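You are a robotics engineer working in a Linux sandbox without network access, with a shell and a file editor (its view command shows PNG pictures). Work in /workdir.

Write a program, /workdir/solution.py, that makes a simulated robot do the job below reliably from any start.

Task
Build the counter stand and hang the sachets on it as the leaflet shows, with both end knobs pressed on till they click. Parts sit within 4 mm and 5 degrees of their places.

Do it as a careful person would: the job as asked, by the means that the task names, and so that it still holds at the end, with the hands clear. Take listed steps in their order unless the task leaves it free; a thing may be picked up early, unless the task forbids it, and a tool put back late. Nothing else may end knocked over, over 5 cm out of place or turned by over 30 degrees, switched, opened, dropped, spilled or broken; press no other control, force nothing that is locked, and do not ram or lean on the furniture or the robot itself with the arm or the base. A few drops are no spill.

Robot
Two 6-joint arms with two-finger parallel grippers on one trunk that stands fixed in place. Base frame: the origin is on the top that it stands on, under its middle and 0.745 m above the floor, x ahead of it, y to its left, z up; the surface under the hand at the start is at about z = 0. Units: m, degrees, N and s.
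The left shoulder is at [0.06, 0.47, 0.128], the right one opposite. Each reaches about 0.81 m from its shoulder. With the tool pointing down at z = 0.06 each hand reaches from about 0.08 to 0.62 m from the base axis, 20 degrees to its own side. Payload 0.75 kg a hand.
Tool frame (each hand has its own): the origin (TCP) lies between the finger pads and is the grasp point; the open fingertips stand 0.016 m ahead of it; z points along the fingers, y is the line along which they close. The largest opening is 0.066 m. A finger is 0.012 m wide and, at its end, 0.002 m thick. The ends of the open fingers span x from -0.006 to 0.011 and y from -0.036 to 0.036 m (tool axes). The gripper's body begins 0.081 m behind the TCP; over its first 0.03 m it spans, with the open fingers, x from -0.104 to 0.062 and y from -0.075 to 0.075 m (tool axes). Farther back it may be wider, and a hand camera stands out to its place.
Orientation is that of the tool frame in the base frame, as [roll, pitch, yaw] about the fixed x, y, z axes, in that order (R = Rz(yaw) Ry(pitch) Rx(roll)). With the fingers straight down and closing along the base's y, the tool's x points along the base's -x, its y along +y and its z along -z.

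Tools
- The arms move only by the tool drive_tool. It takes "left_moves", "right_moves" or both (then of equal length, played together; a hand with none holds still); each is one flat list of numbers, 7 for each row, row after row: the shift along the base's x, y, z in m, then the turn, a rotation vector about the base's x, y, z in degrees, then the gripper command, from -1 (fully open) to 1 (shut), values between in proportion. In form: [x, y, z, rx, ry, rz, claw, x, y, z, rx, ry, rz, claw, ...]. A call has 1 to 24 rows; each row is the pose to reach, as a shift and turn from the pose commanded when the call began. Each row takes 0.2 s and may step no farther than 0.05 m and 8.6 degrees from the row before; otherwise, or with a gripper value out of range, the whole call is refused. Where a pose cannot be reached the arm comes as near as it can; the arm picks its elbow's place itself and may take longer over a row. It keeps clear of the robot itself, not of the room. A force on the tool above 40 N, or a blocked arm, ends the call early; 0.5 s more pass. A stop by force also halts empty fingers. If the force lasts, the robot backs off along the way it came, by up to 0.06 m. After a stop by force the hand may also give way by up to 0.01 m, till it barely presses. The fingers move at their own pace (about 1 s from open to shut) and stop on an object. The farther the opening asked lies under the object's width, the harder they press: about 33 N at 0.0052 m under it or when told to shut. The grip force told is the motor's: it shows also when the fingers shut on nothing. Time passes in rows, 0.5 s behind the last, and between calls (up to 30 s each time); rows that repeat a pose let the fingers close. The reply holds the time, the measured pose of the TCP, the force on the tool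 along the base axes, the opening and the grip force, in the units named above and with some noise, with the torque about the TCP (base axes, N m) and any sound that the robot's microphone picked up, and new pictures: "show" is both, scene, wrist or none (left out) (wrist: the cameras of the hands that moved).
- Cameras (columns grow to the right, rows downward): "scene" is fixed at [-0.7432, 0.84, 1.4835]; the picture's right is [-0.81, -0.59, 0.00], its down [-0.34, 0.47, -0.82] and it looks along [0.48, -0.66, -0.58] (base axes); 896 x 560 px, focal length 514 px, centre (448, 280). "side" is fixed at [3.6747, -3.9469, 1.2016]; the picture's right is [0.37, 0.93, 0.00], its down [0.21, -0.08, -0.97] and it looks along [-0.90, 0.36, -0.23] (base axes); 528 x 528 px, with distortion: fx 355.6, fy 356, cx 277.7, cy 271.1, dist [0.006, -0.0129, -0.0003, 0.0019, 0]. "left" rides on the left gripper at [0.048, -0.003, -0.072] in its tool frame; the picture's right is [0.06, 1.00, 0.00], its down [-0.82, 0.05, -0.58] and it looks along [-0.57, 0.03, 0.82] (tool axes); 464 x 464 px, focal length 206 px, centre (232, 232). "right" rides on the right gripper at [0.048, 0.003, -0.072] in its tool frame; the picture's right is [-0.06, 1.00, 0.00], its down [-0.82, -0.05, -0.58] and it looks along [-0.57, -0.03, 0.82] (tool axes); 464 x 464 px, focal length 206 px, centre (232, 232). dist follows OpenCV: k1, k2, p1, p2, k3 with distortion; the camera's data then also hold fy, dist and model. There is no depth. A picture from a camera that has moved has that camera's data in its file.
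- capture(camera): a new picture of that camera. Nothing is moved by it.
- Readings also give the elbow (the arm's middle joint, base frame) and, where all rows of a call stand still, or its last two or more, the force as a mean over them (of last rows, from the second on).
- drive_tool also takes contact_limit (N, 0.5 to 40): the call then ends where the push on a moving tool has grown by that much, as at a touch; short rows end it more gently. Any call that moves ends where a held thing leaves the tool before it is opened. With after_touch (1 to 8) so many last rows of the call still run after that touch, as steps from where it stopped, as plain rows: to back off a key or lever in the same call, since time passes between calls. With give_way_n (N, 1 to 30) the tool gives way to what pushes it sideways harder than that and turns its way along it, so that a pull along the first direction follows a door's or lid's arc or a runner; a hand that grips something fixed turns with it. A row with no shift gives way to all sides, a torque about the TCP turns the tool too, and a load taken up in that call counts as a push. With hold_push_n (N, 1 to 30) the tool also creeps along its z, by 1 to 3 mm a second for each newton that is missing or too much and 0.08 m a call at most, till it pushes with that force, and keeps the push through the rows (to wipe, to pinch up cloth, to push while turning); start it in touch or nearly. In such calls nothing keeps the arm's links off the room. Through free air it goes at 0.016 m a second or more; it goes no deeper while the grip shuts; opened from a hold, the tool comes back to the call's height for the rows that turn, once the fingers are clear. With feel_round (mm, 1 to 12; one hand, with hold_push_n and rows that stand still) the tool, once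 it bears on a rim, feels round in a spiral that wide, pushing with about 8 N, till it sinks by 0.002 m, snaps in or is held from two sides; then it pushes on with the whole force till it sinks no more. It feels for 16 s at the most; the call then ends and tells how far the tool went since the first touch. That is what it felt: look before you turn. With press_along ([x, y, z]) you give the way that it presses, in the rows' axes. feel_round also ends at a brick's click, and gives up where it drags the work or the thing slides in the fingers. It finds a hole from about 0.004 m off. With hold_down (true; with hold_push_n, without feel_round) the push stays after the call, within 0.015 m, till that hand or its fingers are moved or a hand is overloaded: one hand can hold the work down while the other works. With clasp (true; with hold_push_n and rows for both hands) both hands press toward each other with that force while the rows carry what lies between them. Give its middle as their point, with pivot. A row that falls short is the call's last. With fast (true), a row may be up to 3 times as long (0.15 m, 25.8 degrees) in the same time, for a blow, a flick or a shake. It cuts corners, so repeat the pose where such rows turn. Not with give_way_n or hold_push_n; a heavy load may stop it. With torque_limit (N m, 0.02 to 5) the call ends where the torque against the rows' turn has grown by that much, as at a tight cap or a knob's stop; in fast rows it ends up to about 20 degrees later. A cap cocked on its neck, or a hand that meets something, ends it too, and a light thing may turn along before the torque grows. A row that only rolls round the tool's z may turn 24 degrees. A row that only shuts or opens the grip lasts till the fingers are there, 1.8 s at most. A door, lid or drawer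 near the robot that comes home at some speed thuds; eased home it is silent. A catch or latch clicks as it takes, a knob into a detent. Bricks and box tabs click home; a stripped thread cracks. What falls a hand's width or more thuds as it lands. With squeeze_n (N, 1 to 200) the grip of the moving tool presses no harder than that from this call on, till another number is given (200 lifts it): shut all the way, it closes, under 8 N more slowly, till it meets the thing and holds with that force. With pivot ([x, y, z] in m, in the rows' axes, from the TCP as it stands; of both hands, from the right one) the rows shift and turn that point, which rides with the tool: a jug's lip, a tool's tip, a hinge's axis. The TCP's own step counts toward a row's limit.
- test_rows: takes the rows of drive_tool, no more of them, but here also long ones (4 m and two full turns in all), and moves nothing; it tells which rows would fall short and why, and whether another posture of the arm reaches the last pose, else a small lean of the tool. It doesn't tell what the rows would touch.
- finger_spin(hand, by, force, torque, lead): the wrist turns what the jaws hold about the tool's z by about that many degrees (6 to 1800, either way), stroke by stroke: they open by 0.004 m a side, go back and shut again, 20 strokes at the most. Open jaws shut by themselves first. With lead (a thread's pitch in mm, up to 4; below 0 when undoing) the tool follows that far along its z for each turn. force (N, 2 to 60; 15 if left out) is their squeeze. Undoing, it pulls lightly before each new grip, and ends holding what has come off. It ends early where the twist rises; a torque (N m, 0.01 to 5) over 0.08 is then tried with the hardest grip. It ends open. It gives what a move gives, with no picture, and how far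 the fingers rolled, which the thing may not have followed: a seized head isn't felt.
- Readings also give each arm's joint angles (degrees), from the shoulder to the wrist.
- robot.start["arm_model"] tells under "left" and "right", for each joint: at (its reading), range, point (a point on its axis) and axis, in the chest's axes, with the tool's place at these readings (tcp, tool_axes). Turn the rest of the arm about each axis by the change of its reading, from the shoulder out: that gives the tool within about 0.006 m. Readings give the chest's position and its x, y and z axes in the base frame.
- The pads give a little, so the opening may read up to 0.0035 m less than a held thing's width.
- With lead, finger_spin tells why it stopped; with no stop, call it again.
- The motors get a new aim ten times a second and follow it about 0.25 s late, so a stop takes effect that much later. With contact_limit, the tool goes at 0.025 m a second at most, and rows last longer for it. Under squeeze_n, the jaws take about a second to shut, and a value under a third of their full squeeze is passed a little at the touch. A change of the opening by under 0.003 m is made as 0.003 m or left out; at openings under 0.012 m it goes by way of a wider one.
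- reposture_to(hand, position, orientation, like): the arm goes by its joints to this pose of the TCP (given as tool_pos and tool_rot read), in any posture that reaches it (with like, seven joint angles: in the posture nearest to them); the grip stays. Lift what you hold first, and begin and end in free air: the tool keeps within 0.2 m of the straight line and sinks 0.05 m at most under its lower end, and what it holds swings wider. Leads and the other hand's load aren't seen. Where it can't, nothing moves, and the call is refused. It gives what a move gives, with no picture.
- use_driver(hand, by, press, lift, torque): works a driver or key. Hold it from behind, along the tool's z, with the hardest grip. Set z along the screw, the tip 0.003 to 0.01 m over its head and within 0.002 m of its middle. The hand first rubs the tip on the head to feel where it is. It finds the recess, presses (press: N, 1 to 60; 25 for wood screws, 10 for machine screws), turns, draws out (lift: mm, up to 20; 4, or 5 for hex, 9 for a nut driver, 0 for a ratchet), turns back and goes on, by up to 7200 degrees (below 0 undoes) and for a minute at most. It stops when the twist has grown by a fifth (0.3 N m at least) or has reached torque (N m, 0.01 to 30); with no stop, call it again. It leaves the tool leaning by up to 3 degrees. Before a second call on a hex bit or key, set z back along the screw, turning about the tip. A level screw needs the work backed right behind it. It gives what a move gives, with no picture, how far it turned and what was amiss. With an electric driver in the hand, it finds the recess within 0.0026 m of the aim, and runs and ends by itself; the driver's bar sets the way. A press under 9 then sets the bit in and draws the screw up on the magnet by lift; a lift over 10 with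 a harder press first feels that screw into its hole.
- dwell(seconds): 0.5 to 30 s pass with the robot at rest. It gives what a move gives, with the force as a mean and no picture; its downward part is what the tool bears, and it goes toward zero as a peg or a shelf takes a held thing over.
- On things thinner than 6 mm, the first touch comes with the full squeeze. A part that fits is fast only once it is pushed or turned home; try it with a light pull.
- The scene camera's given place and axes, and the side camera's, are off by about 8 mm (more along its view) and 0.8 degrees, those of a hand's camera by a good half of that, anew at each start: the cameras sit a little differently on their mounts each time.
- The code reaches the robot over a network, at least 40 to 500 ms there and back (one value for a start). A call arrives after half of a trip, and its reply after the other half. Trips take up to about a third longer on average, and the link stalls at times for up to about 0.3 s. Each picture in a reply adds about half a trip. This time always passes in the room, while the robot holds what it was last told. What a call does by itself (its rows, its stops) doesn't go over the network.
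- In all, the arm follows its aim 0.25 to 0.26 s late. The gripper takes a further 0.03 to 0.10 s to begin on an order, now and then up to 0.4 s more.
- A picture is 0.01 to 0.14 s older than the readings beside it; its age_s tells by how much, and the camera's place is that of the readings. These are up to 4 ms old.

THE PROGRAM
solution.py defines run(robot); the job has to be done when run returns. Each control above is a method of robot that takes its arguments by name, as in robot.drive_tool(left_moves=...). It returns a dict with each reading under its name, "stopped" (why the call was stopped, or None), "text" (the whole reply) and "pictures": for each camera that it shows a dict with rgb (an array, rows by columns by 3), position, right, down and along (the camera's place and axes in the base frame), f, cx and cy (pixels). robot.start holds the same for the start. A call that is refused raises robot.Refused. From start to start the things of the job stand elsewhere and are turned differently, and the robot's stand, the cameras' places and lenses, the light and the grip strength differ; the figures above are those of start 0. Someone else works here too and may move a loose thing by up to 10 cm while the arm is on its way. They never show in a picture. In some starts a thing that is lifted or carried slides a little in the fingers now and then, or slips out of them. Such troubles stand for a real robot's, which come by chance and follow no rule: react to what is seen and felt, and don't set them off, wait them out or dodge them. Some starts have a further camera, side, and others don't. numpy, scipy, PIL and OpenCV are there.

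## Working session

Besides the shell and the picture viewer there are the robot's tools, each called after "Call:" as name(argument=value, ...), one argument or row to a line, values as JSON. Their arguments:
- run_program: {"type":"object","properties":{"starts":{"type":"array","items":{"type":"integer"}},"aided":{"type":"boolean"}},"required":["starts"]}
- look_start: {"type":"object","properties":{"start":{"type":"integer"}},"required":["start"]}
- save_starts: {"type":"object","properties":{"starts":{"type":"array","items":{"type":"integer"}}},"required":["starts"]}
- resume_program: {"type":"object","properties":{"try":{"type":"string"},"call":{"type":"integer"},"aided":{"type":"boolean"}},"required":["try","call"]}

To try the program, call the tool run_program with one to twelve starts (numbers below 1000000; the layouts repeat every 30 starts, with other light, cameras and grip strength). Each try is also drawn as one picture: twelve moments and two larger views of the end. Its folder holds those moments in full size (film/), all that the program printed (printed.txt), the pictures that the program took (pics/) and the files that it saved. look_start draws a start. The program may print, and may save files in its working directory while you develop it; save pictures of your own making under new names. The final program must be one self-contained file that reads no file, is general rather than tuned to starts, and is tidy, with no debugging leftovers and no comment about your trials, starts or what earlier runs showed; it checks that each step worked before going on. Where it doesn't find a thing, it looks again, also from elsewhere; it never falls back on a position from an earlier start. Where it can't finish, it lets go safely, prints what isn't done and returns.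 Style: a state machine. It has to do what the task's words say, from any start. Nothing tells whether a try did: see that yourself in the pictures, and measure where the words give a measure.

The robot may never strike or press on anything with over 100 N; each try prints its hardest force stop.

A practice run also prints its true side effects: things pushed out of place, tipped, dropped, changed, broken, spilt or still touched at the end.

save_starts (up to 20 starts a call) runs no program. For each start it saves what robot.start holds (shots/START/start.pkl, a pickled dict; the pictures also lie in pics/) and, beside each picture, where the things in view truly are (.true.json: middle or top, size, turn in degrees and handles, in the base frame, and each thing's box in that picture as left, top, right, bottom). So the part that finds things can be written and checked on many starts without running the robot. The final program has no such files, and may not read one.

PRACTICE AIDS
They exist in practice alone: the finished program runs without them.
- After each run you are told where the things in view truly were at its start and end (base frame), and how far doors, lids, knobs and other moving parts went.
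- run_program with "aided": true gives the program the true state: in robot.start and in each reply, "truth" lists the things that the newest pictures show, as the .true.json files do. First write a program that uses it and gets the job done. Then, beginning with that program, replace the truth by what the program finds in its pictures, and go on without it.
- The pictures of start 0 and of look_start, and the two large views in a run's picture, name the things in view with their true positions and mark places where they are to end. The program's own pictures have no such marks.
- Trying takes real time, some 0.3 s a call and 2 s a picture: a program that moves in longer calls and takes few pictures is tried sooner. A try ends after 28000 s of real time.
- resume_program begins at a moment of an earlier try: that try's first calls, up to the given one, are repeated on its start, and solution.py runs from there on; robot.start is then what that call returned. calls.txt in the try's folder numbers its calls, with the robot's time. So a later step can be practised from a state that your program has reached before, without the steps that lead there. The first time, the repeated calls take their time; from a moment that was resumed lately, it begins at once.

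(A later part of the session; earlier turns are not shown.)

View /workdir/v/a.png

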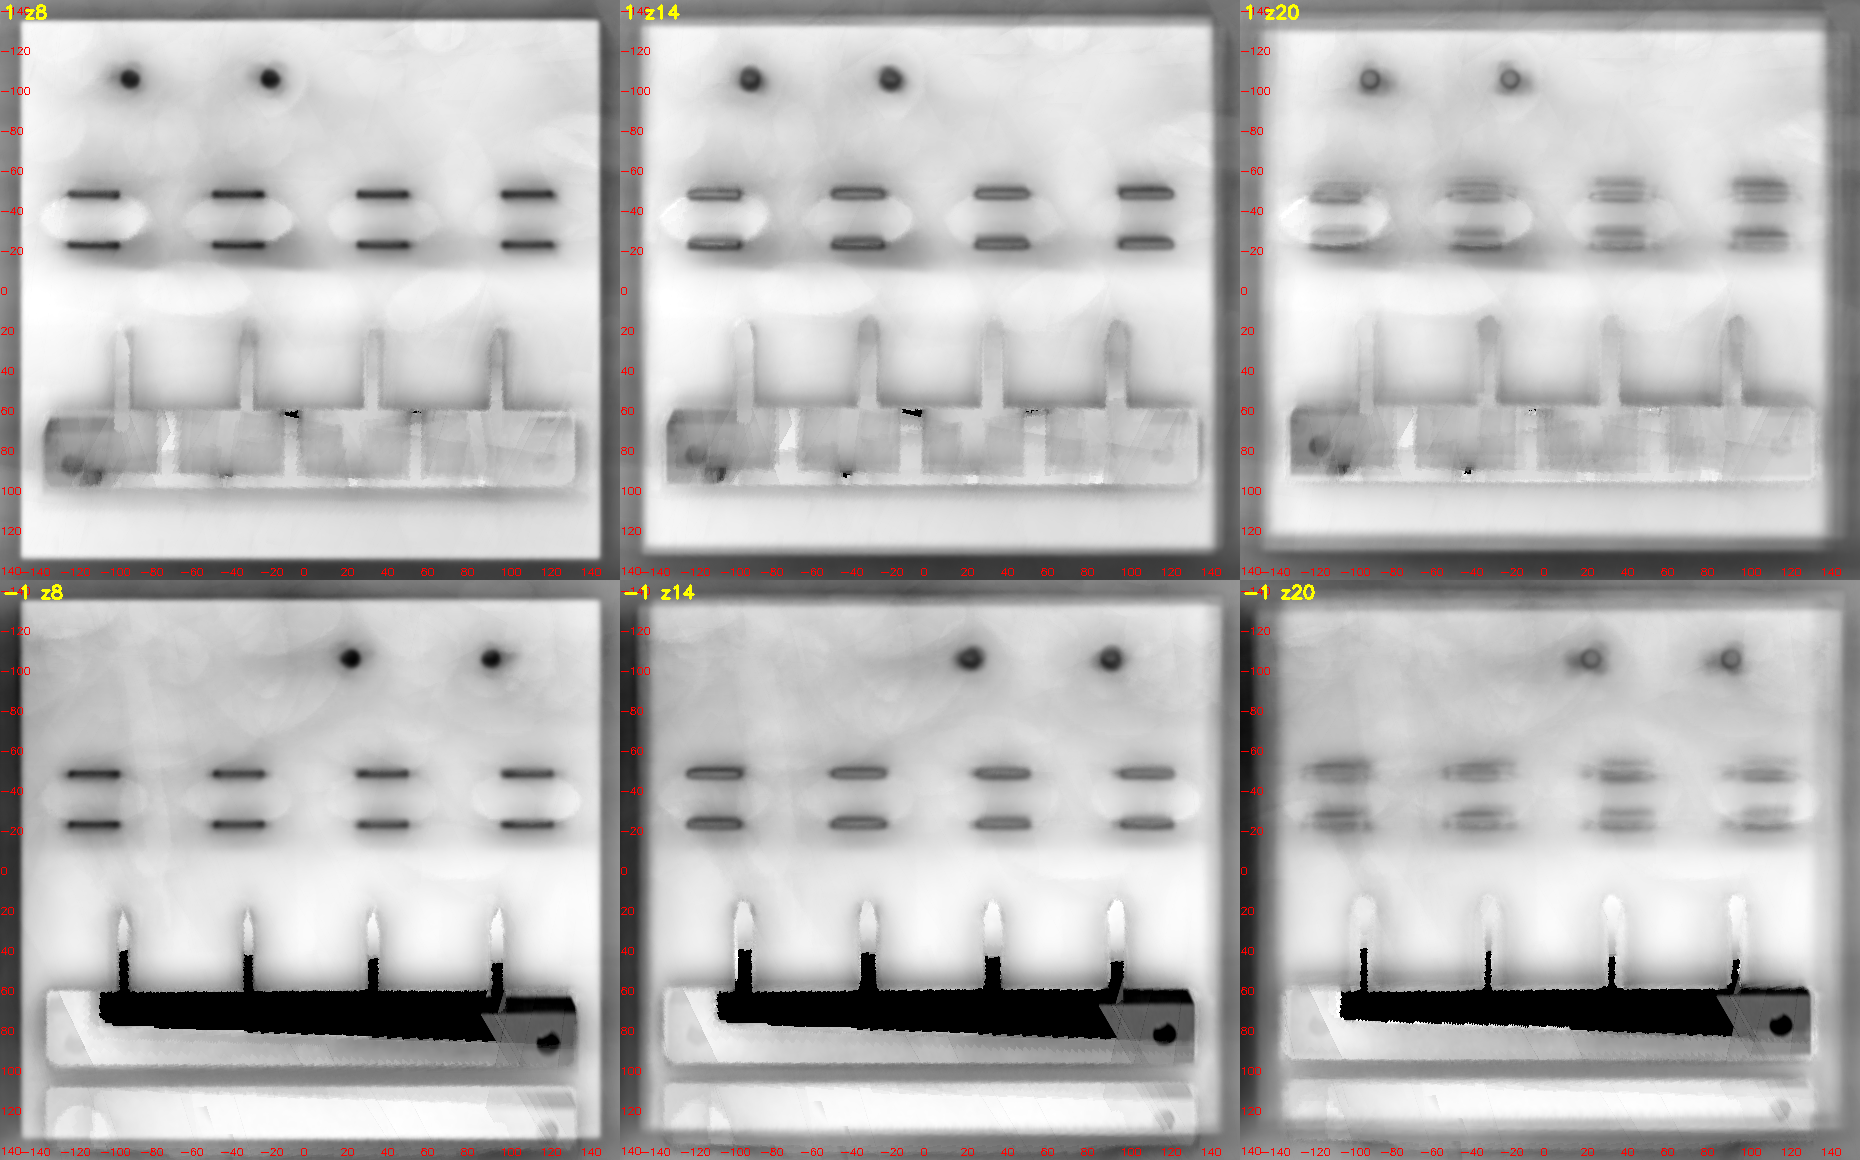

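```bash
cd /workdir; for s in 51 52 60 63; do echo "--- $s"; grep " inspect step\| left \[\|not in its\|does not sit" runs/033_start$s/log.txt | awk '{ if ($3=="left") printf "L%s%s%s%s/%s ", $1,$4,$5,$6,$7; else print "\n" $0}' | sed 's/inspect step//; s/ sachet//; s/PRINT //' | grep -v "^$" | cut -c1-260; done
```

```text
--- 51
85 227   aligned stand [0.2 0.0 0.0] left [0.2 -0.5 -0.4] right [-0.1 0.5 -0.0] black post [-0.1 0.8 1.0]
87 227   aligned stand [0.0 0.3 0.0] left [0.1 -0.4 -0.5] right [-0.1 0.8 -0.2] black post [0.1 -0.1 0.1]
90 231   aligned stand [0.0 -0.0 0.0] left [0.1 -0.6 -0.3] right [-0.0 0.5 0.0] black post [-0.1 -0.2 -0.1]
93 234   aligned stand [0.0 0.0 0.0] left [0.3 -0.5 -0.2] right [-0.0 0.7 -0.1] black post [-0.1 0.4 0.1]
96 237   aligned stand [0.1 0.0 0.0] left [0.4 -0.7 -0.2] right [-0.1 0.8 -0.5] black post [-0.8 1.0 0.2]
100 242   aligned stand [-0.3 -0.1 0.0] left [-0.0 0.0 -1.5] right [-0.0 -0.0 0.1] black post [-0.2 0.5 0.2]
L100[-0.10.31.1]/0.18 
115 278   aligned stand [0.2 -0.6 0.0] right [-0.1 0.7 -1.1] left [0.2 -1.1 -0.1] black post [-0.8 0.0 0.7]
117 278   aligned stand [0.1 -0.1 0.0] right [-0.0 0.9 -1.1] left [0.2 -1.0 -0.2] black post [0.0 0.2 0.0]
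120 281   aligned stand [-0.0 -0.1 0.0] right [-0.2 0.7 -1.5] left [0.1 -1.1 -0.1] black post [-0.1 -0.4 0.4]
123 284   aligned stand [0.0 -0.1 0.0] right [-0.1 0.8 -1.3] left [0.1 -1.1 -0.2] black post [0.1 0.1 0.1]
126 288   aligned stand [-0.0 -0.1 0.0] right [-0.0 0.6 -0.5] left [0.0 -1.2 -0.2] black post [-0.3 -0.3 -0.2]
130 293   aligned stand [-0.0 -0.2 0.0] right [-0.3 0.7 -1.1] left [0.3 -0.7 -0.2] black post [-0.7 -0.1 0.1]
L130[-0.2-0.10.9]/0.69 
146 332   aligned stand [0.4 0.6 0.0] left [0.0 0.5 -0.5] right [0.2 -0.2 -0.2] black post [0.2 0.9 0.3] black post [-0.0 0.9 -1.1] red rail [0.3 0.6 0.5]
148 332   aligned stand [0.1 0.1 0.0] left [-0.0 0.5 -0.6] right [0.2 -0.3 -0.3] black post [-0.0 0.3 0.1] black post [0.1 0.1 -0.2] red rail [0.1 -0.0 -0.0]
151 336   aligned stand [-0.0 0.0 0.0] left [-0.4 0.6 -1.0] right [0.2 -0.4 -0.7] black post [-0.2 0.2 0.1] black post [0.2 -0.0 0.1] red rail [-0.0 0.1 0.0]
154 338   aligned stand [-0.0 0.0 0.0] left [-0.4 0.6 -1.1] right [0.3 -0.5 -0.7] black post [0.0 0.1 0.0] black post [0.1 0.1 -0.1] red rail [0.0 -0.0 0.0]
157 341   aligned stand [-0.0 -0.0 0.0] left [-0.5 0.5 -1.1] right [0.3 -0.5 -0.8] black post [-0.1 -0.0 -0.0] black post [0.1 -0.1 0.0] red rail [-0.0 -0.0 -0.0]
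160 344   aligned stand [0.0 -0.0 0.0] left [-0.2 0.5 -0.8] right [0.5 -0.5 -0.7] black post [0.0 -0.1 -0.1] black post [0.3 -0.0 0.1] red rail [-0.0 0.0 0.0]
163 347   aligned stand [0.0 0.0 0.0] left [-0.1 0.6 -0.3] right [0.3 -0.6 -0.2] black post [0.0 0.2 0.1] black post [0.1 0.0 0.0] red rail [0.0 -0.0 0.0]
166 350   aligned stand [-0.0 -0.0 0.0] left [-0.4 0.3 0.1] right [0.3 -0.6 0.1] black post [0.2 -0.1 -0.0] black post [-0.0 0.1 0.0] red rail [-0.0 0.1 0.1]
170 355   aligned stand [-0.1 -0.1 0.0] left [-0.3 0.3 -0.4] right [0.3 -0.4 -0.4] black post [0.1 0.1 -0.1] black post [0.6 -0.1 -0.1] red rail [-0.4 -0.1 0.1]
L170[0.00.40.9/0.6 
186 394   aligned stand [-0.7 -1.4 0.0] right [-0.3 -0.2 -0.0] left [-0.1 -0.6 -0.0] red rail [0.4 1.2 -0.2] green [-0.8 -3.4 1.8]
188 394   aligned stand [-0.1 -0.2 0.0] right [-0.1 0.0 -0.2] left [-0.0 -0.4 -0.1] red rail [0.1 0.0 -0.1] green [0.1 0.1 -0.1]
191 398   aligned stand [-0.0 -0.1 0.0] right [-0.1 -0.1 -0.2] left [-0.0 -0.4 -0.1] red rail [0.2 0.1 -0.1] green [-0.1 -0.3 -0.0]
194 401   aligned stand [-0.0 -0.1 0.0] right [-0.2 0.1 -0.2] left [-0.1 -0.4 -0.0] red rail [-0.2 0.1 0.0] green [-0.0 -0.0 0.1]
197 403   aligned stand [0.0 -0.1 0.0] right [0.1 -0.1 -0.2] left [-0.1 -0.5 -0.3] red rail [-0.0 -0.0 -0.0] green [-0.0 -0.0 -0.1]
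200 407   aligned stand [-0.0 -0.1 0.0] right [-0.0 0.0 -0.2] left [-0.0 -0.4 -0.3] red rail [-0.1 -0.0 0.1] green [-0.0 -0.2 -0.0]
203 410   aligned stand [0.1 -0.0 0.0] right [0.3 0.2 -0.3] left [0.0 -0.4 -0.5] red rail [-0.1 0.0 0.1] green [0.0 0.0 0.2]
206 413   aligned stand [-0.0 -0.0 0.0] right [0.2 -0.0 -0.8] left [-0.3 -0.0 -0.3] red rail [0.7 -0.2 0.0] green [-0.1 -0.5 0.7]
209 416   aligned stand [-0.1 -0.0 0.0] right [-0.4 0.1 -1.1] left [-0.1 -0.2 -0.4] red rail [0.1 -0.0 -0.1] green [0.0 -0.2 0.3]
213 421   aligned stand [0.3 0.0 0.0] right [0.4 -0.1 0.1] left [-0.4 0.1 -0.7] red rail [-1.5 -0.0 0.5] green [-0.0 0.6 -2.1]
L213[-1.6-0.1-0.5]/1.19 
227 448   aligned stand [0.2 0.8 0.0] right [-0.2 0.7 -0.9] left [0.3 -0.3 -0.8] red rail [0.6 -0.8 -0.2] blue [0.2 0.2 -2.4]
229 448   aligned stand [0.0 0.2 0.0] right [-0.2 0.6 -0.7] left [0.2 -0.3 -0.9] red rail [-0.0 -0.2 -0.0] blue [0.0 0.1 0.1]
232 452   aligned stand [0.0 0.0 0.0] right [-0.2 0.4 -0.7] left [0.2 -0.2 -0.8] red rail [0.1 -0.0 -0.1] blue [-0.1 -0.3 -0.0]
235 456   aligned stand [0.2 0.1 0.0] right [0.7 0.3 -0.2] left [0.3 0.1 -0.4] red rail [0.9 -0.1 0.2] blue [-0.0 -0.3 0.4]
238 460   aligned stand [-0.2 0.0 0.0] right [-0.1 0.3 -0.7] left [0.0 -0.3 -0.8] red rail [-0.6 -0.2 -0.2] blue [0.5 1.7 0.1]
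241 463   aligned stand [-0.0 -0.0 0.0] right [-0.3 0.4 -0.8] left [0.0 -0.4 -0.9] red rail [0.1 0.3 0.0] blue [-0.1 -0.5 -0.2]
244 465   aligned stand [-0.1 0.0 0.0] right [-0.4 0.4 -0.7] left [0.1 -0.3 -0.9] red rail [0.0 0.0 -0.1] blue [-0.2 -0.4 -0.4]
247 468   aligned stand [0.0 -0.0 0.0] right [0.0 0.3 -0.5] left [0.1 -0.5 -0.7] red rail [0.4 0.0 0.1] blue [0.0 -0.1 0.0]
250 472   aligned stand [-0.0 -0.1 0.0] right [-0.2 0.1 -0.8] left [0.1 -0.7 -1.1] red rail [-0.1 0.0 -0.1] blue [-0.1 0.2 0.2]
253 475   aligned stand [-0.0 -0.1 0.0] right [-0.3 0.3 -0.8] left [0.1 -0.8 -1.2] red rail [0.0 -0.5 -0.1] blue [0.1 -0.1 0.1]
257 480   aligned stand [-0.0 -0.7 0.0] right [0.0 0.5 -0.8] left [-0.0 -0.7 -1.6] red rail [-0.5 0.7 0.6] blue [0.6 1.3 -1.4]
L257[-0.8-0.4-0.7]/1.27 
273 515   aligned stand [0.2 1.1 0.0] right [-0.9 0.2 -1.2] left [1.0 0.4 -1.2] red rail [0.2 -0.3 -0.2] purple [0.4 1.1 -1.8]
275 515   aligned stand [0.0 0.2 0.0] right [-0.9 0.0 -1.1] left [0.9 0.2 -1.1] red rail [0.0 -0.1 -0.1] purple [0.1 0.1 -0.2]
278 519   aligned stand [-0.0 0.0 0.0] right [-0.5 -0.1 -1.2] left [0.5 0.3 -1.0] red rail [0.2 -0.1 -0.2] purple [-0.0 0.0 -0.0]
281 522   aligned stand [0.0 0.0 0.0] right [-0.7 -0.1 -1.3] left [0.7 0.1 -1.0] red rail [0.2 0.1 -0.1] purple [-0.1 0.0 0.1]
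284 526   aligned stand [-0.0 -0.0 0.0] right [-0.5 -0.2 -1.2] left [0.5 -0.0 -1.0] red rail [-0.1 0.0 0.1] purple [0.0 -0.0 -0.1]
287 529   aligned stand [0.0 -0.1 0.0] right [-0.1 -0.6 -1.4] left [0.3 -0.2 -0.3] red rail [0.0 0.2 0.1] purple [-0.0 -0.0 0.3]
290 532   aligned stand [0.0 -0.1 0.0] right [0.0 -0.6 -1.3] left [0.0 0.0 0.0] red rail [0.1 -0.0 -0.3] purple [-0.0 0.0 0.2]
294 536   aligned stand [-0.4 -0.1 0.0] right [-0.2 0.0 -0.4] left [0.1 -0.0 0.6] red rail [-0.3 0.4 -0.6] purple [1.7 -0.6 1.4]
L294[-1.70.21.7]/0.91 
309 573   aligned stand [-0.7 0.3 0.0] left [0.6 0.0 -0.2] right [-1.0 0.2 1.1] red rail [1.2 0.1 -0.4] orange [-1.0 -6.1 2.6]
311 573   aligned stand [-0.2 0.2 0.0] left [0.8 -0.2 -0.4] right [-1.2 0.5 0.9] red rail [0.2 -0.0 -0.1] orange [0.0 -0.6 0.8]
314 577   aligned stand [-0.1 0.1 0.0] left [0.7 0.0 -0.2] right [-1.4 0.5 0.6] red rail [-0.1 0.1 0.1] orange [0.2 0.1 0.1]
338 628   aligned stand [-0.1 -0.4 0.0] left [0.5 -0.2 -0.2] right [-0.6 -0.0 1.2] red rail [0.1 0.2 -0.1] orange [0.5 2.8 2.9]
340 628   aligned stand [-0.0 0.1 0.0] left [0.7 -0.0 -0.3] right [-0.8 0.1 1.1] red rail [-0.1 -0.2 0.0] orange [-0.3 0.6 -0.4]
343 632   aligned stand [0.1 0.0 0.0] left [0.9 0.3 -0.2] right [-0.5 -0.2 1.4] red rail [-0.1 0.0 0.1] orange [0.0 -0.3 0.0]
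346 634   aligned stand [0.0 0.0 0.0] left [0.9 0.3 -0.5] right [-0.7 0.0 1.1] red rail [0.0 -0.0 0.1] orange [0.1 0.1 -0.2]
349 637   aligned stand [0.0 0.0 0.0] left [0.8 0.4 -0.5] right [-0.6 -0.2 0.7] red rail [-0.1 -0.1 0.0] orange [0.0 -0.0 -0.4]
352 640   aligned stand [0.1 -0.0 0.0] left [0.7 0.5 -0.5] right [-0.1 -0.6 1.2] red rail [-0.2 -0.3 -0.0] orange [0.1 -0.1 -0.2]
355 644   aligned stand [0.1 0.0 0.0] left [1.0 0.6 -0.2] right [-0.5 -0.5 1.3] red rail [-0.2 0.3 0.1] orange [-0.0 0.0 -0.1]
359 649   aligned stand [0.1 0.1 0.0] left [0.6 0.1 0.4] right [-0.6 -0.1 1.1] red rail [-0.2 -0.0 -0.3] orange [0.8 0.1 0.3]
L359[-0.9-0.3-0.4]/0.70 
361 653   aligned stand [0.5 -0.0 0.0] left [0.3 -0.0 0.8] orange [-2.1 -0.3 0.0] green sachet [2.2 2.4 -1.1]
362 653   aligned stand [0.1 0.0 0.0] left [0.1 0.0 1.0] orange [-0.1 0.0 0.0] green sachet [-0.0 -0.3 0.1]
362 653  4, orange True [-0.2 0.3 -0.3] 2.30
362 653  4, green True [-0.8 -1.3 0.7] 4.10
366 662  4, blue True [0.5 0.0 0.5] 3.78
366 662  4, purple True [-1.5 0.5 1.3] 1.09
379 694   aligned stand [0.5 -0.1 0.0] right [0.3 -0.3 -0.7] left [-0.1 0.2 0.5] red rail [-0.6 -0.5 -0.2] chrome post [-0.2 0.5 0.1]
381 694   aligned stand [0.3 0.3 0.0] right [0.5 -0.2 -0.5] left [-0.0 0.7 0.9] red rail [-0.1 -0.0 0.0] chrome post [-0.2 -0.1 0.0]
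384 698   aligned stand [0.1 0.0 0.0] right [0.4 -0.6 -0.5] left [-0.0 0.6 0.9] red rail [-0.0 -0.0 -0.0] chrome post [0.3 0.1 0.0]
387 700   aligned stand [0.0 -0.0 0.0] right [0.3 -0.9 -0.5] left [-0.0 0.7 0.9] red rail [-0.0 -0.0 -0.0] chrome post [0.1 -0.0 -0.0]
390 703   aligned stand [0.0 0.0 0.0] right [0.3 -0.0 -0.2] left [-0.2 0.1 0.6] red rail [-0.0 -0.0 -0.1] chrome post [-0.0 0.1 0.1]
393 706   aligned stand [0.1 0.0 0.0] right [0.6 0.3 -0.3] left [-0.2 -0.1 0.3] red rail [-0.2 0.0 -0.1] chrome post [-0.1 0.0 -0.0]
396 709   aligned stand [0.1 0.0 0.0] right [0.8 -0.1 -1.4] left [-0.2 0.1 0.5] red rail [-0.0 -0.1 -0.0] chrome post [0.2 -0.1 -0.0]
400 714   aligned stand [0.6 0.1 0.0] right [0.8 0.0 -0.1] left [-0.7 -0.0 0.8] red rail [-0.3 -0.8 -0.8] chrome post [-0.1 0.2 0.4]
L400[0.0-0.02.7]/0.33 
415 750   aligned stand [0.7 0.4 0.0] left [0.1 0.6 0.3] right [0.3 -0.3 0.2] red rail [-0.5 0.7 0.1] chrome post [-0.6 2.2 0.2]
417 750   aligned stand [0.1 0.1 0.0] left [-0.1 0.4 -0.8] right [0.2 -0.3 0.3] red rail [-0.0 -0.2 -0.0] chrome post [0.4 -0.1 0.5]
420 754   aligned stand [-0.0 0.1 0.0] left [-0.3 0.6 -1.0] right [0.2 -0.2 0.2] red rail [0.1 -0.2 0.1] chrome post [-0.2 0.1 0.1]
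423 757   aligned stand [-0.0 0.1 0.0] left [-0.2 0.5 -0.9] right [0.1 -0.1 0.2] red rail [0.0 -0.1 0.1] chrome post [0.1 -0.1 -0.1]
426 759   aligned stand [-0.0 0.1 0.0] left [-0.2 0.4 -0.9] right [0.0 -0.0 0.1] red rail [0.1 -0.1 0.0] chrome post [-0.1 0.1 0.0]
429 762   aligned stand [-0.0 0.1 0.0] left [-0.4 0.5 -1.1] right [0.1 0.0 0.0] red rail [-0.1 -0.0 -0.1] chrome post [-0.4 0.5 0.0]
432 766   aligned stand [-0.1 0.1 0.0] left [-0.5 0.5 -1.1] right [0.1 -0.0 0.0] red rail [0.1 0.1 -0.0] chrome post [-0.1 0.2 -0.1]
436 771   aligned stand [0.0 -0.0 0.0] left [-0.1 0.1 -1.2] right [0.1 -0.1 -0.3] red rail [0.2 0.3 -0.0] chrome post [-0.0 0.3 -0.1]
L436[0.10.02.5]/0.61 
466 838   aligned stand [-0.3 -0.1 0.0] right [-0.3 -0.9 0.5] left [0.2 0.8 0.2] chrome post [-0.0 -0.5 -0.2] chrome post [0.7 -0.4 0.4] red rail [1.2 0.6 -0.0]
468 838   aligned stand [-0.1 0.0 0.0] right [-0.3 -0.4 0.2] left [0.3 0.4 -0.0] chrome post [-0.0 0.4 0.1] chrome post [-0.0 0.1 -0.1] red rail [0.6 0.4 -0.2]
471 842   aligned stand [0.0 0.1 0.0] right [0.0 -0.1 -0.4] left [0.2 0.5 -0.3] chrome post [-0.1 -0.1 -0.0] chrome post [0.1 -0.1 0.1] red rail [-0.1 0.1 0.1]
474 845   aligned stand [0.0 0.0 0.0] right [0.1 -0.5 -0.4] left [0.2 0.8 -0.3] chrome post [-0.1 -0.1 -0.0] chrome post [0.0 -0.1 0.1] red rail [-0.2 -0.1 0.2]
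477 847   aligned stand [-0.0 0.0 0.0] right [-0.2 -0.6 -0.4] left [0.1 0.7 -0.5] chrome post [-0.1 -0.0 -0.0] chrome post [-0.3 -0.0 0.1] red rail [-0.1 -0.1 0.0]
480 850   aligned stand [0.0 -0.0 0.0] right [-0.1 -0.8 -0.1] left [0.3 0.8 -0.6] chrome post [-0.1 -0.0 -0.0] chrome post [-0.1 0.1 -0.1] red rail [-0.0 0.0 0.0]
483 853   aligned stand [-0.0 -0.0 0.0] right [-0.3 -0.6 -0.2] left [0.2 0.4 -0.6] chrome post [-0.5 -0.1 -0.3] chrome post [0.0 -0.1 -0.0] red rail [0.1 0.0 0.0]
486 856   aligned stand [0.0 0.0 0.0] right [-0.1 -0.3 -0.2] left [0.2 0.4 -0.5] chrome post [-0.1 -0.3 -0.3] chrome post [-0.1 -0.0 0.0] red rail [0.1 0.1 -0.2]
489 859   aligned stand [-0.0 -0.1 0.0] right [-0.4 -0.6 -0.1] left [0.4 0.2 -0.5] chrome post [0.2 0.1 0.0] chrome post [-0.1 0.0 -0.1] red rail [-0.0 -0.1 -0.1]
493 864   aligned stand [0.2 0.0 0.0] right [-0.5 -0.4 -0.2] left [0.6 0.4 -1.1] chrome post [0.7 -0.1 0.3] chrome post [-0.2 -0.2 0.4] red rail [0.3 -0.0 -0.6]
L493[-0.20.20.3/-0.1 
506 892   aligned stand [-0.6 -0.8 0.0] right [-1.4 0.1 0.5] left [1.1 -0.5 0.1] red rail [0.2 -0.3 0.0] orange [-0.0 -0.8 -0.3]
508 892   aligned stand [-0.1 0.2 0.0] right [-1.0 0.0 0.1] left [0.8 0.3 0.3] red rail [0.3 0.1 -0.0] orange [-0.1 -0.4 0.2]
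511 897   aligned stand [0.0 0.0 0.0] right [-0.6 -0.1 -0.2] left [0.8 0.3 0.4] red rail [-0.1 0.1 -0.0] orange [0.0 0.2 0.7]
514 899   aligned stand [-0.1 0.0 0.0] right [-1.1 -0.2 -0.3] left [0.7 0.2 0.4] red rail [0.2 0.0 0.0] orange [-0.0 0.3 0.3]
517 903   aligned stand [-0.1 0.1 0.0] right [-0.6 -0.0 -0.1] left [0.2 0.7 0.8] red rail [-0.3 -0.1 -0.0] orange [0.1 -0.1 0.0]
520 906   aligned stand [-0.0 0.1 0.0] right [-0.2 -0.1 -0.2] left [-0.1 0.8 0.9] red rail [-0.1 -0.0 -0.0] orange [-0.2 -0.1 0.2]
523 910   aligned stand [0.0 0.1 0.0] right [-0.3 0.2 -0.4] left [0.4 0.4 0.5] red rail [0.3 -0.0 -0.0] orange [0.0 0.1 0.2]
526 912   aligned stand [0.1 0.1 0.0] right [0.1 0.2 -0.1] left [0.5 0.5 0.5] red rail [0.5 0.7 -0.1] orange [-0.0 0.0 0.4]
529 915   aligned stand [-0.0 -0.0 0.0] right [-0.3 0.0 -0.1] left [0.3 -0.0 0.6] red rail [0.1 0.3 0.2] orange [-0.0 0.3 -0.1]
533 920   aligned stand [0.5 0.4 0.0] right [-0.2 -0.2 0.7] left [0.3 0.2 0.8] red rail [-0.7 -0.1 -0.4] orange [0.6 -0.4 0.5]
L533[-1.60.11.2]/1.98 
547 952   aligned stand [0.3 -0.3 0.0] right [-0.1 0.6 -0.7] left [0.2 -0.8 -0.1] red rail [0.3 -0.1 0.2] green [-0.1 -0.4 0.3]
549 952   aligned stand [-0.0 0.1 0.0] right [-0.5 0.8 -0.2] left [0.5 -0.7 -0.2] red rail [-0.1 1.0 0.1] green [-0.2 -0.5 -0.1]
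552 957   aligned stand [-0.0 -0.1 0.0] right [0.0 0.2 -0.8] left [-0.2 -0.8 -0.0] red rail [0.0 0.5 -0.0] green [0.2 0.4 -0.0]
555 959   aligned stand [-0.1 -0.2 0.0] right [-0.1 -0.2 -0.7] left [-0.2 -1.2 -0.1] red rail [0.0 0.7 0.1] green [0.1 0.1 0.1]
558 962   aligned stand [-0.1 -0.2 0.0] right [0.2 -0.2 -1.0] left [-0.6 -1.0 0.0] red rail [-0.1 0.0 0.0] green [0.0 -0.1 0.3]
561 966   aligned stand [-0.0 -0.2 0.0] right [0.3 -0.2 -1.0] left [-0.4 -0.9 -0.0] red rail [0.0 -0.1 0.1] green [-0.1 -0.4 0.6]
564 969   aligned stand [0.0 -0.1 0.0] right [0.3 0.2 -0.9] left [-0.3 -0.7 -0.3] red rail [-0.1 -0.5 0.1] green [0.2 0.2 -0.4]
568 974   aligned stand [0.0 -0.1 0.0] right [0.8 -0.2 -1.0] left [-0.8 0.2 -0.2] red rail [-0.6 -0.7 0.4] green [-0.2 -1.8 -1.2]
L568[0.3-0.5-0.3]/1.61 
622 1140   aligned stand [0.4 0.4 0.0] left [-0.3 0.4 -0.6] right [0.5 -0.1 -0.9] red rail [0.4 0.1 0.0] blue [-0.5 -1.9 -0.9]
624 1140   aligned stand [0.1 0.2 0.0] left [-0.3 0.3 -0.7] right [0.4 -0.1 -0.9] red rail [0.1 -0.2 -0.0] blue [-0.1 -1.1 0.5]
627 1144   aligned stand [0.1 0.1 0.0] left [-0.2 0.4 -0.9] right [0.7 -0.0 -0.7] red rail [0.1 -0.0 -0.1] blue [-0.1 -0.0 -0.0]
630 1147   aligned stand [0.0 0.0 0.0] left [-0.6 0.3 -0.8] right [0.7 -0.3 -0.7] red rail [-0.1 0.2 -0.0] blue [-0.1 -0.0 0.3]
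< truncated lines 129-744 >
...-0.2]
L537[-0.3-0.10.7]/0.03 
573 1072   aligned stand [-0.1 0.0 0.0] left [0.6 0.4 -1.1] right [-0.6 -0.4 0.8] chrome post [0.5 0.8 0.6] chrome post [-0.4 0.6 0.3] red rail [0.3 -0.3 -0.1]
575 1072   aligned stand [-0.2 0.1 0.0] left [-0.1 0.3 -1.0] right [-0.3 -0.2 0.7] chrome post [-0.2 0.3 0.3] chrome post [-0.0 -0.1 0.2] red rail [0.2 -0.0 0.0]
578 1075   aligned stand [0.0 0.0 0.0] left [0.1 0.6 -0.9] right [-0.0 -0.5 0.6] chrome post [0.1 0.3 0.2] chrome post [-0.2 -0.1 -0.1] red rail [-0.1 -0.0 0.0]
581 1078   aligned stand [0.0 -0.0 0.0] left [0.0 0.3 -1.1] right [0.2 -0.4 0.4] chrome post [0.0 0.4 0.2] chrome post [0.0 0.1 -0.1] red rail [0.0 0.0 -0.0]
584 1080   aligned stand [0.0 0.0 0.0] left [0.0 0.5 -0.8] right [-0.0 -0.4 0.5] chrome post [0.1 0.2 0.1] chrome post [-0.3 -0.1 -0.0] red rail [-0.0 0.0 0.0]
587 1082   aligned stand [-0.0 -0.0 0.0] left [0.0 0.3 -1.0] right [-0.1 -0.6 0.6] chrome post [0.0 0.2 0.1] chrome post [-0.1 0.1 -0.0] red rail [0.0 -0.0 0.0]
590 1085   aligned stand [0.0 -0.0 0.0] left [0.3 0.4 -0.9] right [-0.2 -0.4 0.7] chrome post [0.4 0.2 0.1] chrome post [-0.2 -0.1 -0.0] red rail [0.1 0.0 0.0]
593 1088   aligned stand [0.0 -0.0 0.0] left [0.3 0.2 -1.0] right [-0.2 -0.3 0.7] chrome post [0.2 0.1 0.1] chrome post [-0.0 0.0 -0.0] red rail [0.0 0.1 -0.0]
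596 1091   aligned stand [-0.1 0.0 0.0] left [-0.5 0.2 -0.4] right [-0.2 0.0 0.8] chrome post [0.3 0.0 -0.1] chrome post [-0.0 -0.3 0.3] red rail [-0.0 0.1 0.0]
600 1096   aligned stand [-0.1 -0.0 0.0] left [-0.5 0.1 -0.8] right [0.4 -0.1 -0.1] chrome post [-1.1 0.1 0.1] chrome post [0.9 0.5 0.4] red rail [0.0 0.5 -0.1]
L600[0.51.5-0.2/0.7 
634 1172   aligned stand [0.1 0.3 0.0] left [-0.7 -0.5 -1.4] right [0.7 0.7 -0.6] red rail [0.3 -0.1 -0.3] orange [-1.9 0.9 2.6]
636 1172   aligned stand [-0.1 -0.1 0.0] left [-0.7 -0.8 -1.2] right [0.6 0.6 -0.5] red rail [0.0 0.1 -0.1] orange [-0.7 -0.5 1.1]
639 1175   aligned stand [-0.0 -0.1 0.0] left [-0.7 -0.7 -1.4] right [0.5 0.3 -0.3] red rail [-0.1 -0.0 -0.0] orange [-0.2 0.1 0.4]
642 1178   aligned stand [-0.0 -0.0 0.0] left [-0.5 -0.3 -1.0] right [0.5 0.2 -0.1] red rail [-0.1 -0.1 0.1] orange [-0.1 0.2 0.2]
645 1182   aligned stand [-0.0 -0.0 0.0] left [-0.6 -0.3 -1.0] right [0.6 0.1 -0.0] red rail [-0.1 0.3 0.0] orange [-0.0 0.1 0.0]
648 1185   aligned stand [0.0 -0.0 0.0] left [-0.8 0.0 -1.0] right [1.1 -0.1 0.4] red rail [0.3 0.1 -0.2] orange [0.1 0.1 0.5]
651 1188   aligned stand [0.1 0.0 0.0] left [-0.6 -0.1 -0.8] right [1.3 0.1 0.1] red rail [0.1 -0.1 -0.1] orange [0.0 -0.1 0.5]
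654 1190   aligned stand [0.1 0.0 0.0] left [-0.8 0.0 -0.8] right [1.1 0.0 0.2] red rail [0.3 -0.1 0.0] orange [-0.0 -0.1 0.3]
658 1195   aligned stand [0.0 0.2 0.0] left [-0.2 0.1 -1.5] right [0.2 -0.0 -0.1] red rail [0.1 0.2 0.5] orange [0.5 1.6 -0.8]
L658[1.20.91.1]/3.72 
671 1222   aligned stand [0.2 -0.9 0.0] left [-0.6 -0.8 -0.9] right [0.7 0.4 -0.6] red rail [0.0 0.8 -0.3] blue [-0.1 0.3 0.4]
673 1222   aligned stand [-0.2 0.2 0.0] left [-1.1 -0.2 -0.4] right [0.7 0.6 -0.4] red rail [-0.1 -0.5 -0.1] blue [-0.2 0.8 -0.3]
676 1225   aligned stand [0.0 0.0 0.0] left [-0.7 -0.1 -0.5] right [0.7 0.3 -0.4] red rail [-0.1 -0.1 -0.0] blue [-0.1 0.0 -0.1]
679 1228   aligned stand [0.0 -0.0 0.0] left [-0.4 -0.3 -0.9] right [0.6 0.2 -0.4] red rail [-0.1 0.3 -0.1] blue [0.1 0.2 -0.1]
682 1231   aligned stand [0.0 0.0 0.0] left [-0.5 -0.1 -1.0] right [0.7 0.2 -0.2] red rail [0.1 -0.2 -0.1] blue [0.2 0.2 0.3]
685 1235   aligned stand [0.0 0.0 0.0] left [-0.6 0.0 -0.5] right [0.8 0.2 0.0] red rail [-0.4 -0.3 0.0] blue [-0.2 0.1 0.9]
689 1240   aligned stand [0.4 0.4 0.0] left [-0.3 0.2 -0.6] right [0.4 -0.1 0.0] red rail [-0.4 -0.4 0.3] blue [-0.9 0.8 0.1]
L689[1.0-0.02.0]/1.75 
703 1275   aligned stand [-0.3 -0.2 0.0] right [-0.3 -0.2 0.6] left [0.1 0.1 -1.9] red rail [0.6 -0.4 0.1] green [0.5 -1.4 -0.4]
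705 1275   aligned stand [-0.1 -0.1 0.0] right [-0.3 -0.2 0.6] left [0.1 0.1 -1.8] red rail [0.1 0.0 0.0] green [0.0 -0.0 0.0]
708 1279   aligned stand [-0.0 -0.1 0.0] right [-0.2 -0.5 0.4] left [0.1 -0.1 -2.0] red rail [0.1 0.2 0.0] green [-0.1 -0.2 0.2]
711 1281   aligned stand [0.0 -0.1 0.0] right [-0.5 -0.1 0.3] left [0.6 -0.2 -2.3] red rail [0.2 -0.1 0.0] green [-0.0 0.1 0.1]
714 1284   aligned stand [0.0 -0.1 0.0] right [-0.1 -0.3 0.2] left [0.3 -0.2 -2.2] red rail [-0.1 0.2 0.0] green [-0.0 0.3 0.1]
717 1287   aligned stand [0.0 0.0 0.0] right [-0.0 0.0 -0.4] left [0.1 0.1 -2.2] red rail [0.0 -0.3 0.1] green [-0.0 0.2 -0.1]
720 1290   aligned stand [0.0 0.0 0.0] right [0.1 0.2 -0.3] left [0.0 0.0 -2.1] red rail [-0.1 -0.0 0.1] green [-0.1 0.3 0.1]
723 1293   aligned stand [-0.0 -0.0 0.0] right [-0.2 0.0 -0.5] left [0.0 -0.1 -2.2] red rail [0.1 0.5 0.1] green [-0.2 0.4 0.2]
726 1296   aligned stand [-0.1 0.0 0.0] right [-0.1 0.3 -0.7] left [-0.5 -0.2 -2.1] red rail [-0.1 -0.0 0.0] green [0.0 0.2 -0.1]
730 1301   aligned stand [-0.2 0.7 0.0] right [0.1 0.0 -0.2] left [-0.2 0.1 -1.4] red rail [-0.1 -1.0 -0.4] green [2.2 -0.4 0.0]
L730[-1.9-0.41.4]/1.55 
746 1337   aligned stand [0.5 -1.1 0.0] left [-0.4 -1.3 -0.5] right [0.7 0.7 -0.3] red rail [-0.1 2.5 -0.5] purple [0.0 0.6 -0.8]
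748 1337   aligned stand [-0.1 -0.4 0.0] left [-0.7 -1.4 -0.4] right [0.5 0.8 -0.3] red rail [0.4 0.6 -0.2] purple [0.0 -0.1 -0.1]
751 1340   aligned stand [0.0 -0.1 0.0] left [-0.7 -1.5 -0.6] right [0.7 0.8 -0.4] red rail [0.2 0.2 -0.1] purple [0.1 -0.4 -0.2]
754 1344   aligned stand [-0.1 -0.1 0.0] left [-0.8 -1.5 -0.4] right [0.1 0.9 -0.3] red rail [0.1 -0.0 -0.2] purple [0.7 -0.1 -0.3]
757 1346   aligned stand [-0.1 0.0 0.0] left [-1.0 -1.3 -0.4] right [0.6 1.6 -0.6] red rail [0.0 -0.0 -0.1] purple [-0.7 0.3 0.3]
760 1350   aligned stand [-0.1 0.0 0.0] left [-0.9 -1.0 -0.5] right [0.3 1.2 0.5] red rail [0.2 -0.1 0.1] purple [-0.3 0.0 0.3]
764 1354   aligned stand [-0.0 0.3 0.0] left [-1.1 -0.7 0.8] right [1.1 0.8 0.3] red rail [-0.1 -0.4 -0.7] purple [0.9 0.1 0.4]
L764[-0.5-0.61.6]/0.38 
766 1359   aligned stand [-0.6 -0.4 0.0] left [-0.3 -0.3 -0.7] purple [-0.0 -0.8 -0.4] blue sachet [1.6 0.9 -0.2]
767 1359   aligned stand [-0.0 -0.2 0.0] left [-0.1 -0.4 -0.6] purple [-0.1 0.1 0.0] blue sachet [-0.1 0.1 -0.0]
767 1359  7, purple True [-0.0 0.0 1.5] 0.86
767 1359  7, blue True [0.6 -0.0 2.3] 2.79
770 1364  7, green True [-1.3 1.5 1.5] 1.15
770 1364  7, orange True [1.6 1.8 1.1] 5.41
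770 1364 The orange is not in its place any more.
785 1402   aligned stand [-0.5 0.4 0.0] right [-0.4 -0.3 -0.1] left [0.1 0.5 -1.5] red rail [0.5 -1.5 -0.1] orange [-0.1 0.7 -0.0]
787 1402   aligned stand [-0.4 0.1 0.0] right [-0.3 -0.6 0.6] left [-0.3 0.8 -0.7] red rail [-0.2 0.0 -0.3] orange [0.1 -0.2 0.2]
790 1406   aligned stand [0.0 0.1 0.0] right [-0.1 -0.1 0.5] left [0.1 0.6 -1.1] red rail [0.2 -0.2 -0.0] orange [-0.1 0.5 -0.3]
793 1408   aligned stand [-0.0 0.1 0.0] right [-0.2 -0.3 0.5] left [0.2 0.8 -1.0] red rail [-0.0 -0.2 0.0] orange [-0.1 0.5 -0.2]
796 1411   aligned stand [-0.0 0.1 0.0] right [0.1 -0.2 0.2] left [-0.1 0.8 -0.7] red rail [-0.1 0.1 -0.1] orange [-0.1 0.1 -0.0]
799 1414   aligned stand [-0.0 0.1 0.0] right [0.1 -0.4 0.3] left [-0.3 0.8 -0.6] red rail [-0.1 -0.0 0.1] orange [0.3 0.1 -0.9]
802 1418   aligned stand [-0.0 0.1 0.0] right [-0.1 -0.0 0.0] left [-0.1 0.6 -0.9] red rail [0.4 -0.0 0.0] orange [0.2 -0.1 -0.0]
805 1420   aligned stand [0.0 0.1 0.0] right [0.0 -0.4 -0.0] left [0.0 0.8 -1.0] red rail [-0.1 0.0 -0.1] orange [-0.0 -0.0 -0.2]
809 1425   aligned stand [0.4 0.4 0.0] right [0.6 -0.6 -0.3] left [-0.5 0.7 -0.5] red rail [-0.7 0.1 -0.1] orange [-0.3 -0.2 -0.1]
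L809[0.20.21.2]/1.17 
811 1430   aligned stand [0.1 -0.2 0.0] left [0.1 -0.1 -0.0] purple [0.3 -0.2 -0.0] blue sachet [-0.9 -0.6 0.1]
812 1430   aligned stand [-0.0 -0.0 0.0] left [-0.0 -0.0 0.0] purple [-0.2 -0.1 0.1] blue sachet [0.1 -0.1 0.1]
812 1430  7, purple True [-0.6 0.7 -0.2] 0.81
812 1430  7, blue True [0.8 0.8 1.3] 2.22
815 1435  7, green True [-1.6 1.1 1.1] 0.70
815 1435  7, orange True [0.8 0.6 1.2] 1.02
829 1471   aligned stand [0.1 -1.1 0.0] right [0.3 0.2 -0.5] left [-0.2 -0.8 -1.4] red rail [-0.0 0.9 0.0] yellow header [-0.3 4.0 2.1]
831 1471   aligned stand [0.1 -0.2 0.0] right [0.4 -0.2 0.1] left [-0.2 -0.1 -1.4] red rail [-0.2 0.6 0.1] yellow header [0.3 -0.7 0.5]
834 1475   aligned stand [-0.1 -0.2 0.0] right [0.1 -0.8 0.4] left [-0.5 -0.2 -1.5] red rail [-0.2 0.1 0.0] yellow header [0.2 -0.3 0.4]
837 1477   aligned stand [-0.0 -0.1 0.0] right [0.4 -0.5 -0.0] left [-0.5 -0.1 -1.4] red rail [-0.2 0.1 0.0] yellow header [0.0 -0.0 0.0]
840 1480   aligned stand [-0.0 -0.0 0.0] right [0.6 -0.1 -0.1] left [-0.6 -0.1 -0.9] red rail [-0.0 0.3 0.0] yellow header [0.1 -0.2 -0.1]
843 1483   aligned stand [-0.1 -0.1 0.0] right [0.2 -0.5 0.0] left [-0.9 -0.2 -0.8] red rail [0.3 0.0 0.0] yellow header [0.2 -0.4 -0.1]
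847 1488   aligned stand [-0.5 0.3 0.0] right [-0.0 0.4 0.4] left [-0.1 -0.3 -1.4] red rail [0.4 -1.1 0.2] yellow header [-0.1 -0.7 0.1]
L847[0.0-0.51.4/-0.3 
861 1518   aligned stand [0.3 0.7 0.0] right [0.7 -0.2 -0.6] left [-0.5 0.6 -1.4] yellow header [-0.4 -0.4 -0.1] gold knob [-0.1 -0.7 0.2]
863 1518   aligned stand [-0.1 0.3 0.0] right [0.9 -0.5 -0.2] left [-1.0 0.9 -1.1] yellow header [-0.2 -0.1 0.1] gold knob [-0.0 -0.4 0.1]
866 1522   aligned stand [-0.1 0.1 0.0] right [0.9 -0.5 -0.5] left [-1.3 0.9 -0.9] yellow header [0.2 -0.2 0.2] gold knob [-0.0 -0.2 0.3]
869 1524   aligned stand [-0.1 0.1 0.0] right [0.7 -0.7 -0.3] left [-1.1 1.0 -0.9] yellow header [-0.1 0.1 0.0] gold knob [-0.1 -0.3 0.2]
872 1527   aligned stand [-0.1 0.1 0.0] right [0.7 -0.6 -0.5] left [-1.1 0.9 -0.9] yellow header [0.3 0.1 0.0] gold knob [0.1 0.2 -0.0]
875 1529   aligned stand [-0.1 0.0 0.0] right [0.9 -0.8 -0.8] left [-1.2 0.8 -1.0] yellow header [-0.1 -0.1 -0.1] gold knob [0.0 -0.0 -0.0]
878 1532   aligned stand [0.0 0.0 0.0] right [1.2 -0.6 -1.1] left [-0.9 0.7 -1.2] yellow header [0.1 0.1 -0.1] gold knob [0.0 0.1 -0.1]
881 1536   aligned stand [-0.2 0.1 0.0] right [1.2 -0.8 -0.5] left [-1.3 0.8 -0.6] yellow header [-0.4 0.0 -0.2] gold knob [0.4 0.8 -0.3]
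884 1539   aligned stand [-0.0 0.0 0.0] right [1.3 -0.6 -0.8] left [-1.3 0.7 -0.6] yellow header [0.3 -0.1 0.1] gold knob [-0.0 -0.1 -0.1]
887 1542   aligned stand [-0.0 0.0 0.0] right [1.1 -0.5 -1.3] left [-1.3 0.8 -0.7] yellow header [0.0 -0.2 0.2] gold knob [0.1 0.0 0.1]
892 1555   aligned stand [0.9 -0.8 0.0] right [0.1 -0.3 -0.8] left [0.4 -0.2 0.6] yellow header [0.5 0.6 -1.1] gold knob [0.2 0.7 -0.1]
894 1555   aligned stand [0.2 -0.3 0.0] right [0.0 0.0 -0.6] left [0.2 -0.5 -0.3] yellow header [-0.4 -0.0 0.2] gold knob [-0.0 -0.0 0.0]
897 1559   aligned stand [0.0 -0.1 0.0] right [0.1 0.3 -0.8] left [0.0 -0.7 -0.7] yellow header [0.3 -0.0 -0.1] gold knob [-0.1 -0.1 -0.1]
900 1562   aligned stand [-0.0 0.0 0.0] right [-0.6 0.2 -0.9] left [0.4 -0.1 1.3] yellow header [-0.1 -0.2 0.1] gold knob [-0.1 0.1 -0.1]
903 1566   aligned stand [-0.1 -0.6 0.0] right [-0.2 0.3 -0.3] left [0.2 -0.6 -0.2] yellow header [-0.2 0.3 -0.6] gold knob [0.0 -1.0 -0.7]
906 1569   aligned stand [-0.0 0.0 0.0] right [-0.2 0.9 -0.3] left [0.0 -0.6 -0.2] yellow header [0.3 0.1 0.2] gold knob [0.3 0.3 -0.3]
909 1571   aligned stand [-0.0 0.0 0.0] right [0.0 1.1 -0.9] left [-0.2 -1.1 -0.5] yellow header [0.0 0.4 0.1] gold knob [-0.0 -0.1 0.1]
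912 1575   aligned stand [-0.1 0.1 0.0] right [-0.1 0.8 -0.8] left [-0.3 -0.3 -0.1] yellow header [-0.1 -0.0 0.1] gold knob [-0.0 -0.1 0.0]
917 1587   aligned stand [1.6 -0.2 0.0] right [-1.3 1.2 -0.7] left [2.2 -1.3 -1.7] yellow header [0.6 -0.9 -0.4] gold knob [-0.1 0.1 0.4]
919 1587   aligned stand [-1.0 1.0 0.0] right [-0.6 0.9 -0.9] left [-0.9 0.7 -1.5] yellow header [-0.1 -0.7 0.7] gold knob [-0.1 -0.0 0.3]
922 1591   aligned stand [-0.2 0.2 0.0] right [-0.4 0.6 -1.5] left [-0.9 0.8 -1.3] yellow header [-0.1 0.2 0.4] gold knob [-0.0 0.1 0.1]
925 1594   aligned stand [-0.3 0.0 0.0] right [-0.5 -0.2 -1.9] left [-1.2 0.3 -1.9] yellow header [-0.2 0.4 0.5] gold knob [-0.1 -0.2 0.2]
928 1597   aligned stand [0.5 0.2 0.0] right [-0.1 0.5 -1.9] left [0.3 -0.4 -2.6] yellow header [0.0 -0.3 0.1] gold knob [0.3 0.2 -0.5]
931 1600   aligned stand [-0.0 0.1 0.0] right [-0.3 0.7 -2.1] left [0.2 -0.2 -2.4] yellow header [0.1 -0.1 0.1] gold knob [-0.1 -0.1 0.2]
934 1603   aligned stand [-0.1 -0.0 0.0] right [-0.7 0.2 -2.4] left [-0.1 -0.3 -2.7] yellow header [0.1 0.3 0.1] gold knob [-0.1 -0.1 0.1]
937 1606   aligned stand [-0.5 0.1 0.0] right [0.1 0.0 -1.4] left [-0.3 -0.0 -1.7] yellow header [-0.5 -0.1 -0.7] gold knob [-0.0 0.4 0.5]
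943 1620   aligned stand [0.1 -0.8 0.0] right [-0.1 0.4 -0.8] left [0.2 -0.8 -0.9] yellow header [-0.1 0.4 -0.5] gold knob [0.2 0.1 -0.7]
945 1620   aligned stand [0.1 0.1 0.0] right [-0.3 0.2 -0.8] left [0.5 -0.1 0.2] yellow header [0.1 0.1 -0.2] gold knob [0.2 0.2 0.2]
948 1624   aligned stand [-0.0 -0.0 0.0] right [-0.5 0.2 -1.1] left [0.3 -0.3 0.2] yellow header [0.3 0.1 0.1] gold knob [0.1 -0.0 0.0]
951 1626   aligned stand [0.0 -0.1 0.0] right [-0.3 0.1 -1.1] left [0.3 -0.5 0.3] yellow header [0.3 -0.0 0.2] gold knob [-0.0 0.1 -0.1]
954 1630   aligned stand [0.1 0.0 0.0] right [-0.1 0.3 -1.2] left [0.5 -0.3 0.4] yellow header [-0.1 -0.0 -0.1] gold knob [0.2 0.1 -0.0]
959 1636   aligned stand [-0.1 0.0 0.0] right [0.0 0.0 -0.3] left [-0.1 0.0 -0.4] yellow header [-0.5 -0.1 -0.3] gold knob [0.2 0.6 0.1]
993 1716   aligned stand [-1.1 -0.5 0.0] left [-1.4 -0.6 -0.4] right [0.8 0.4 0.1] yellow header [1.9 1.2 -0.4] gold knob [0.0 0.3 0.3]
995 1716   aligned stand [-0.3 -0.1 0.0] left [-1.5 -0.6 -0.2] right [1.0 0.4 -0.1] yellow header [0.3 0.1 -0.1] gold knob [0.1 0.1 0.1]
998 1720   aligned stand [0.0 -0.0 0.0] left [-0.7 -0.6 -0.6] right [0.9 0.4 0.3] yellow header [-0.3 -0.0 0.1] gold knob [-0.0 0.0 0.0]
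1001 1722   aligned stand [0.1 0.0 0.0] left [-0.4 -0.3 -0.6] right [0.8 0.5 0.2] yellow header [-0.4 -0.1 0.2] gold knob [-0.0 -0.1 -0.0]
1004 1725   aligned stand [0.1 0.0 0.0] left [-0.2 -0.4 -0.6] right [0.9 0.6 0.2] yellow header [-0.2 0.2 0.0] gold knob [0.0 0.0 0.0]
1007 1727   aligned stand [0.0 0.0 0.0] left [-0.7 -0.7 -0.4] right [0.9 0.7 0.0] yellow header [0.2 0.3 0.0] gold knob [0.0 0.1 0.0]
1010 1730   aligned stand [-0.0 0.1 0.0] left [-0.7 -0.4 -0.4] right [0.6 0.9 -0.1] yellow header [-0.0 -0.3 0.1] gold knob [-0.0 -0.1 0.1]
1015 1736   aligned stand [0.0 0.3 0.0] left [-1.0 -0.2 0.7] right [1.0 0.7 -0.5] yellow header [0.1 -0.3 0.1] gold knob [0.6 -0.7 -0.0]
1029 1761   aligned stand [-0.1 -0.2 0.0] left [-0.1 -0.1 -0.9] purple [0.0 -0.4 -0.2] blue sachet [-1.4 -0.2 -0.1]
1030 1761   aligned stand [-0.0 -0.1 0.0] left [-0.1 -0.1 -1.0] purple [0.0 -0.1 0.0] blue sachet [-0.8 -0.2 -0.0]
1030 1761  7, purple True [-0.0 0.9 0.3] 0.92
1030 1761  7, blue True [1.4 0.3 1.3] 2.11
1033 1767  7, green True [-1.8 0.5 0.5] 1.14
1033 1767  7, orange True [0.8 0.9 0.2] 1.15
```

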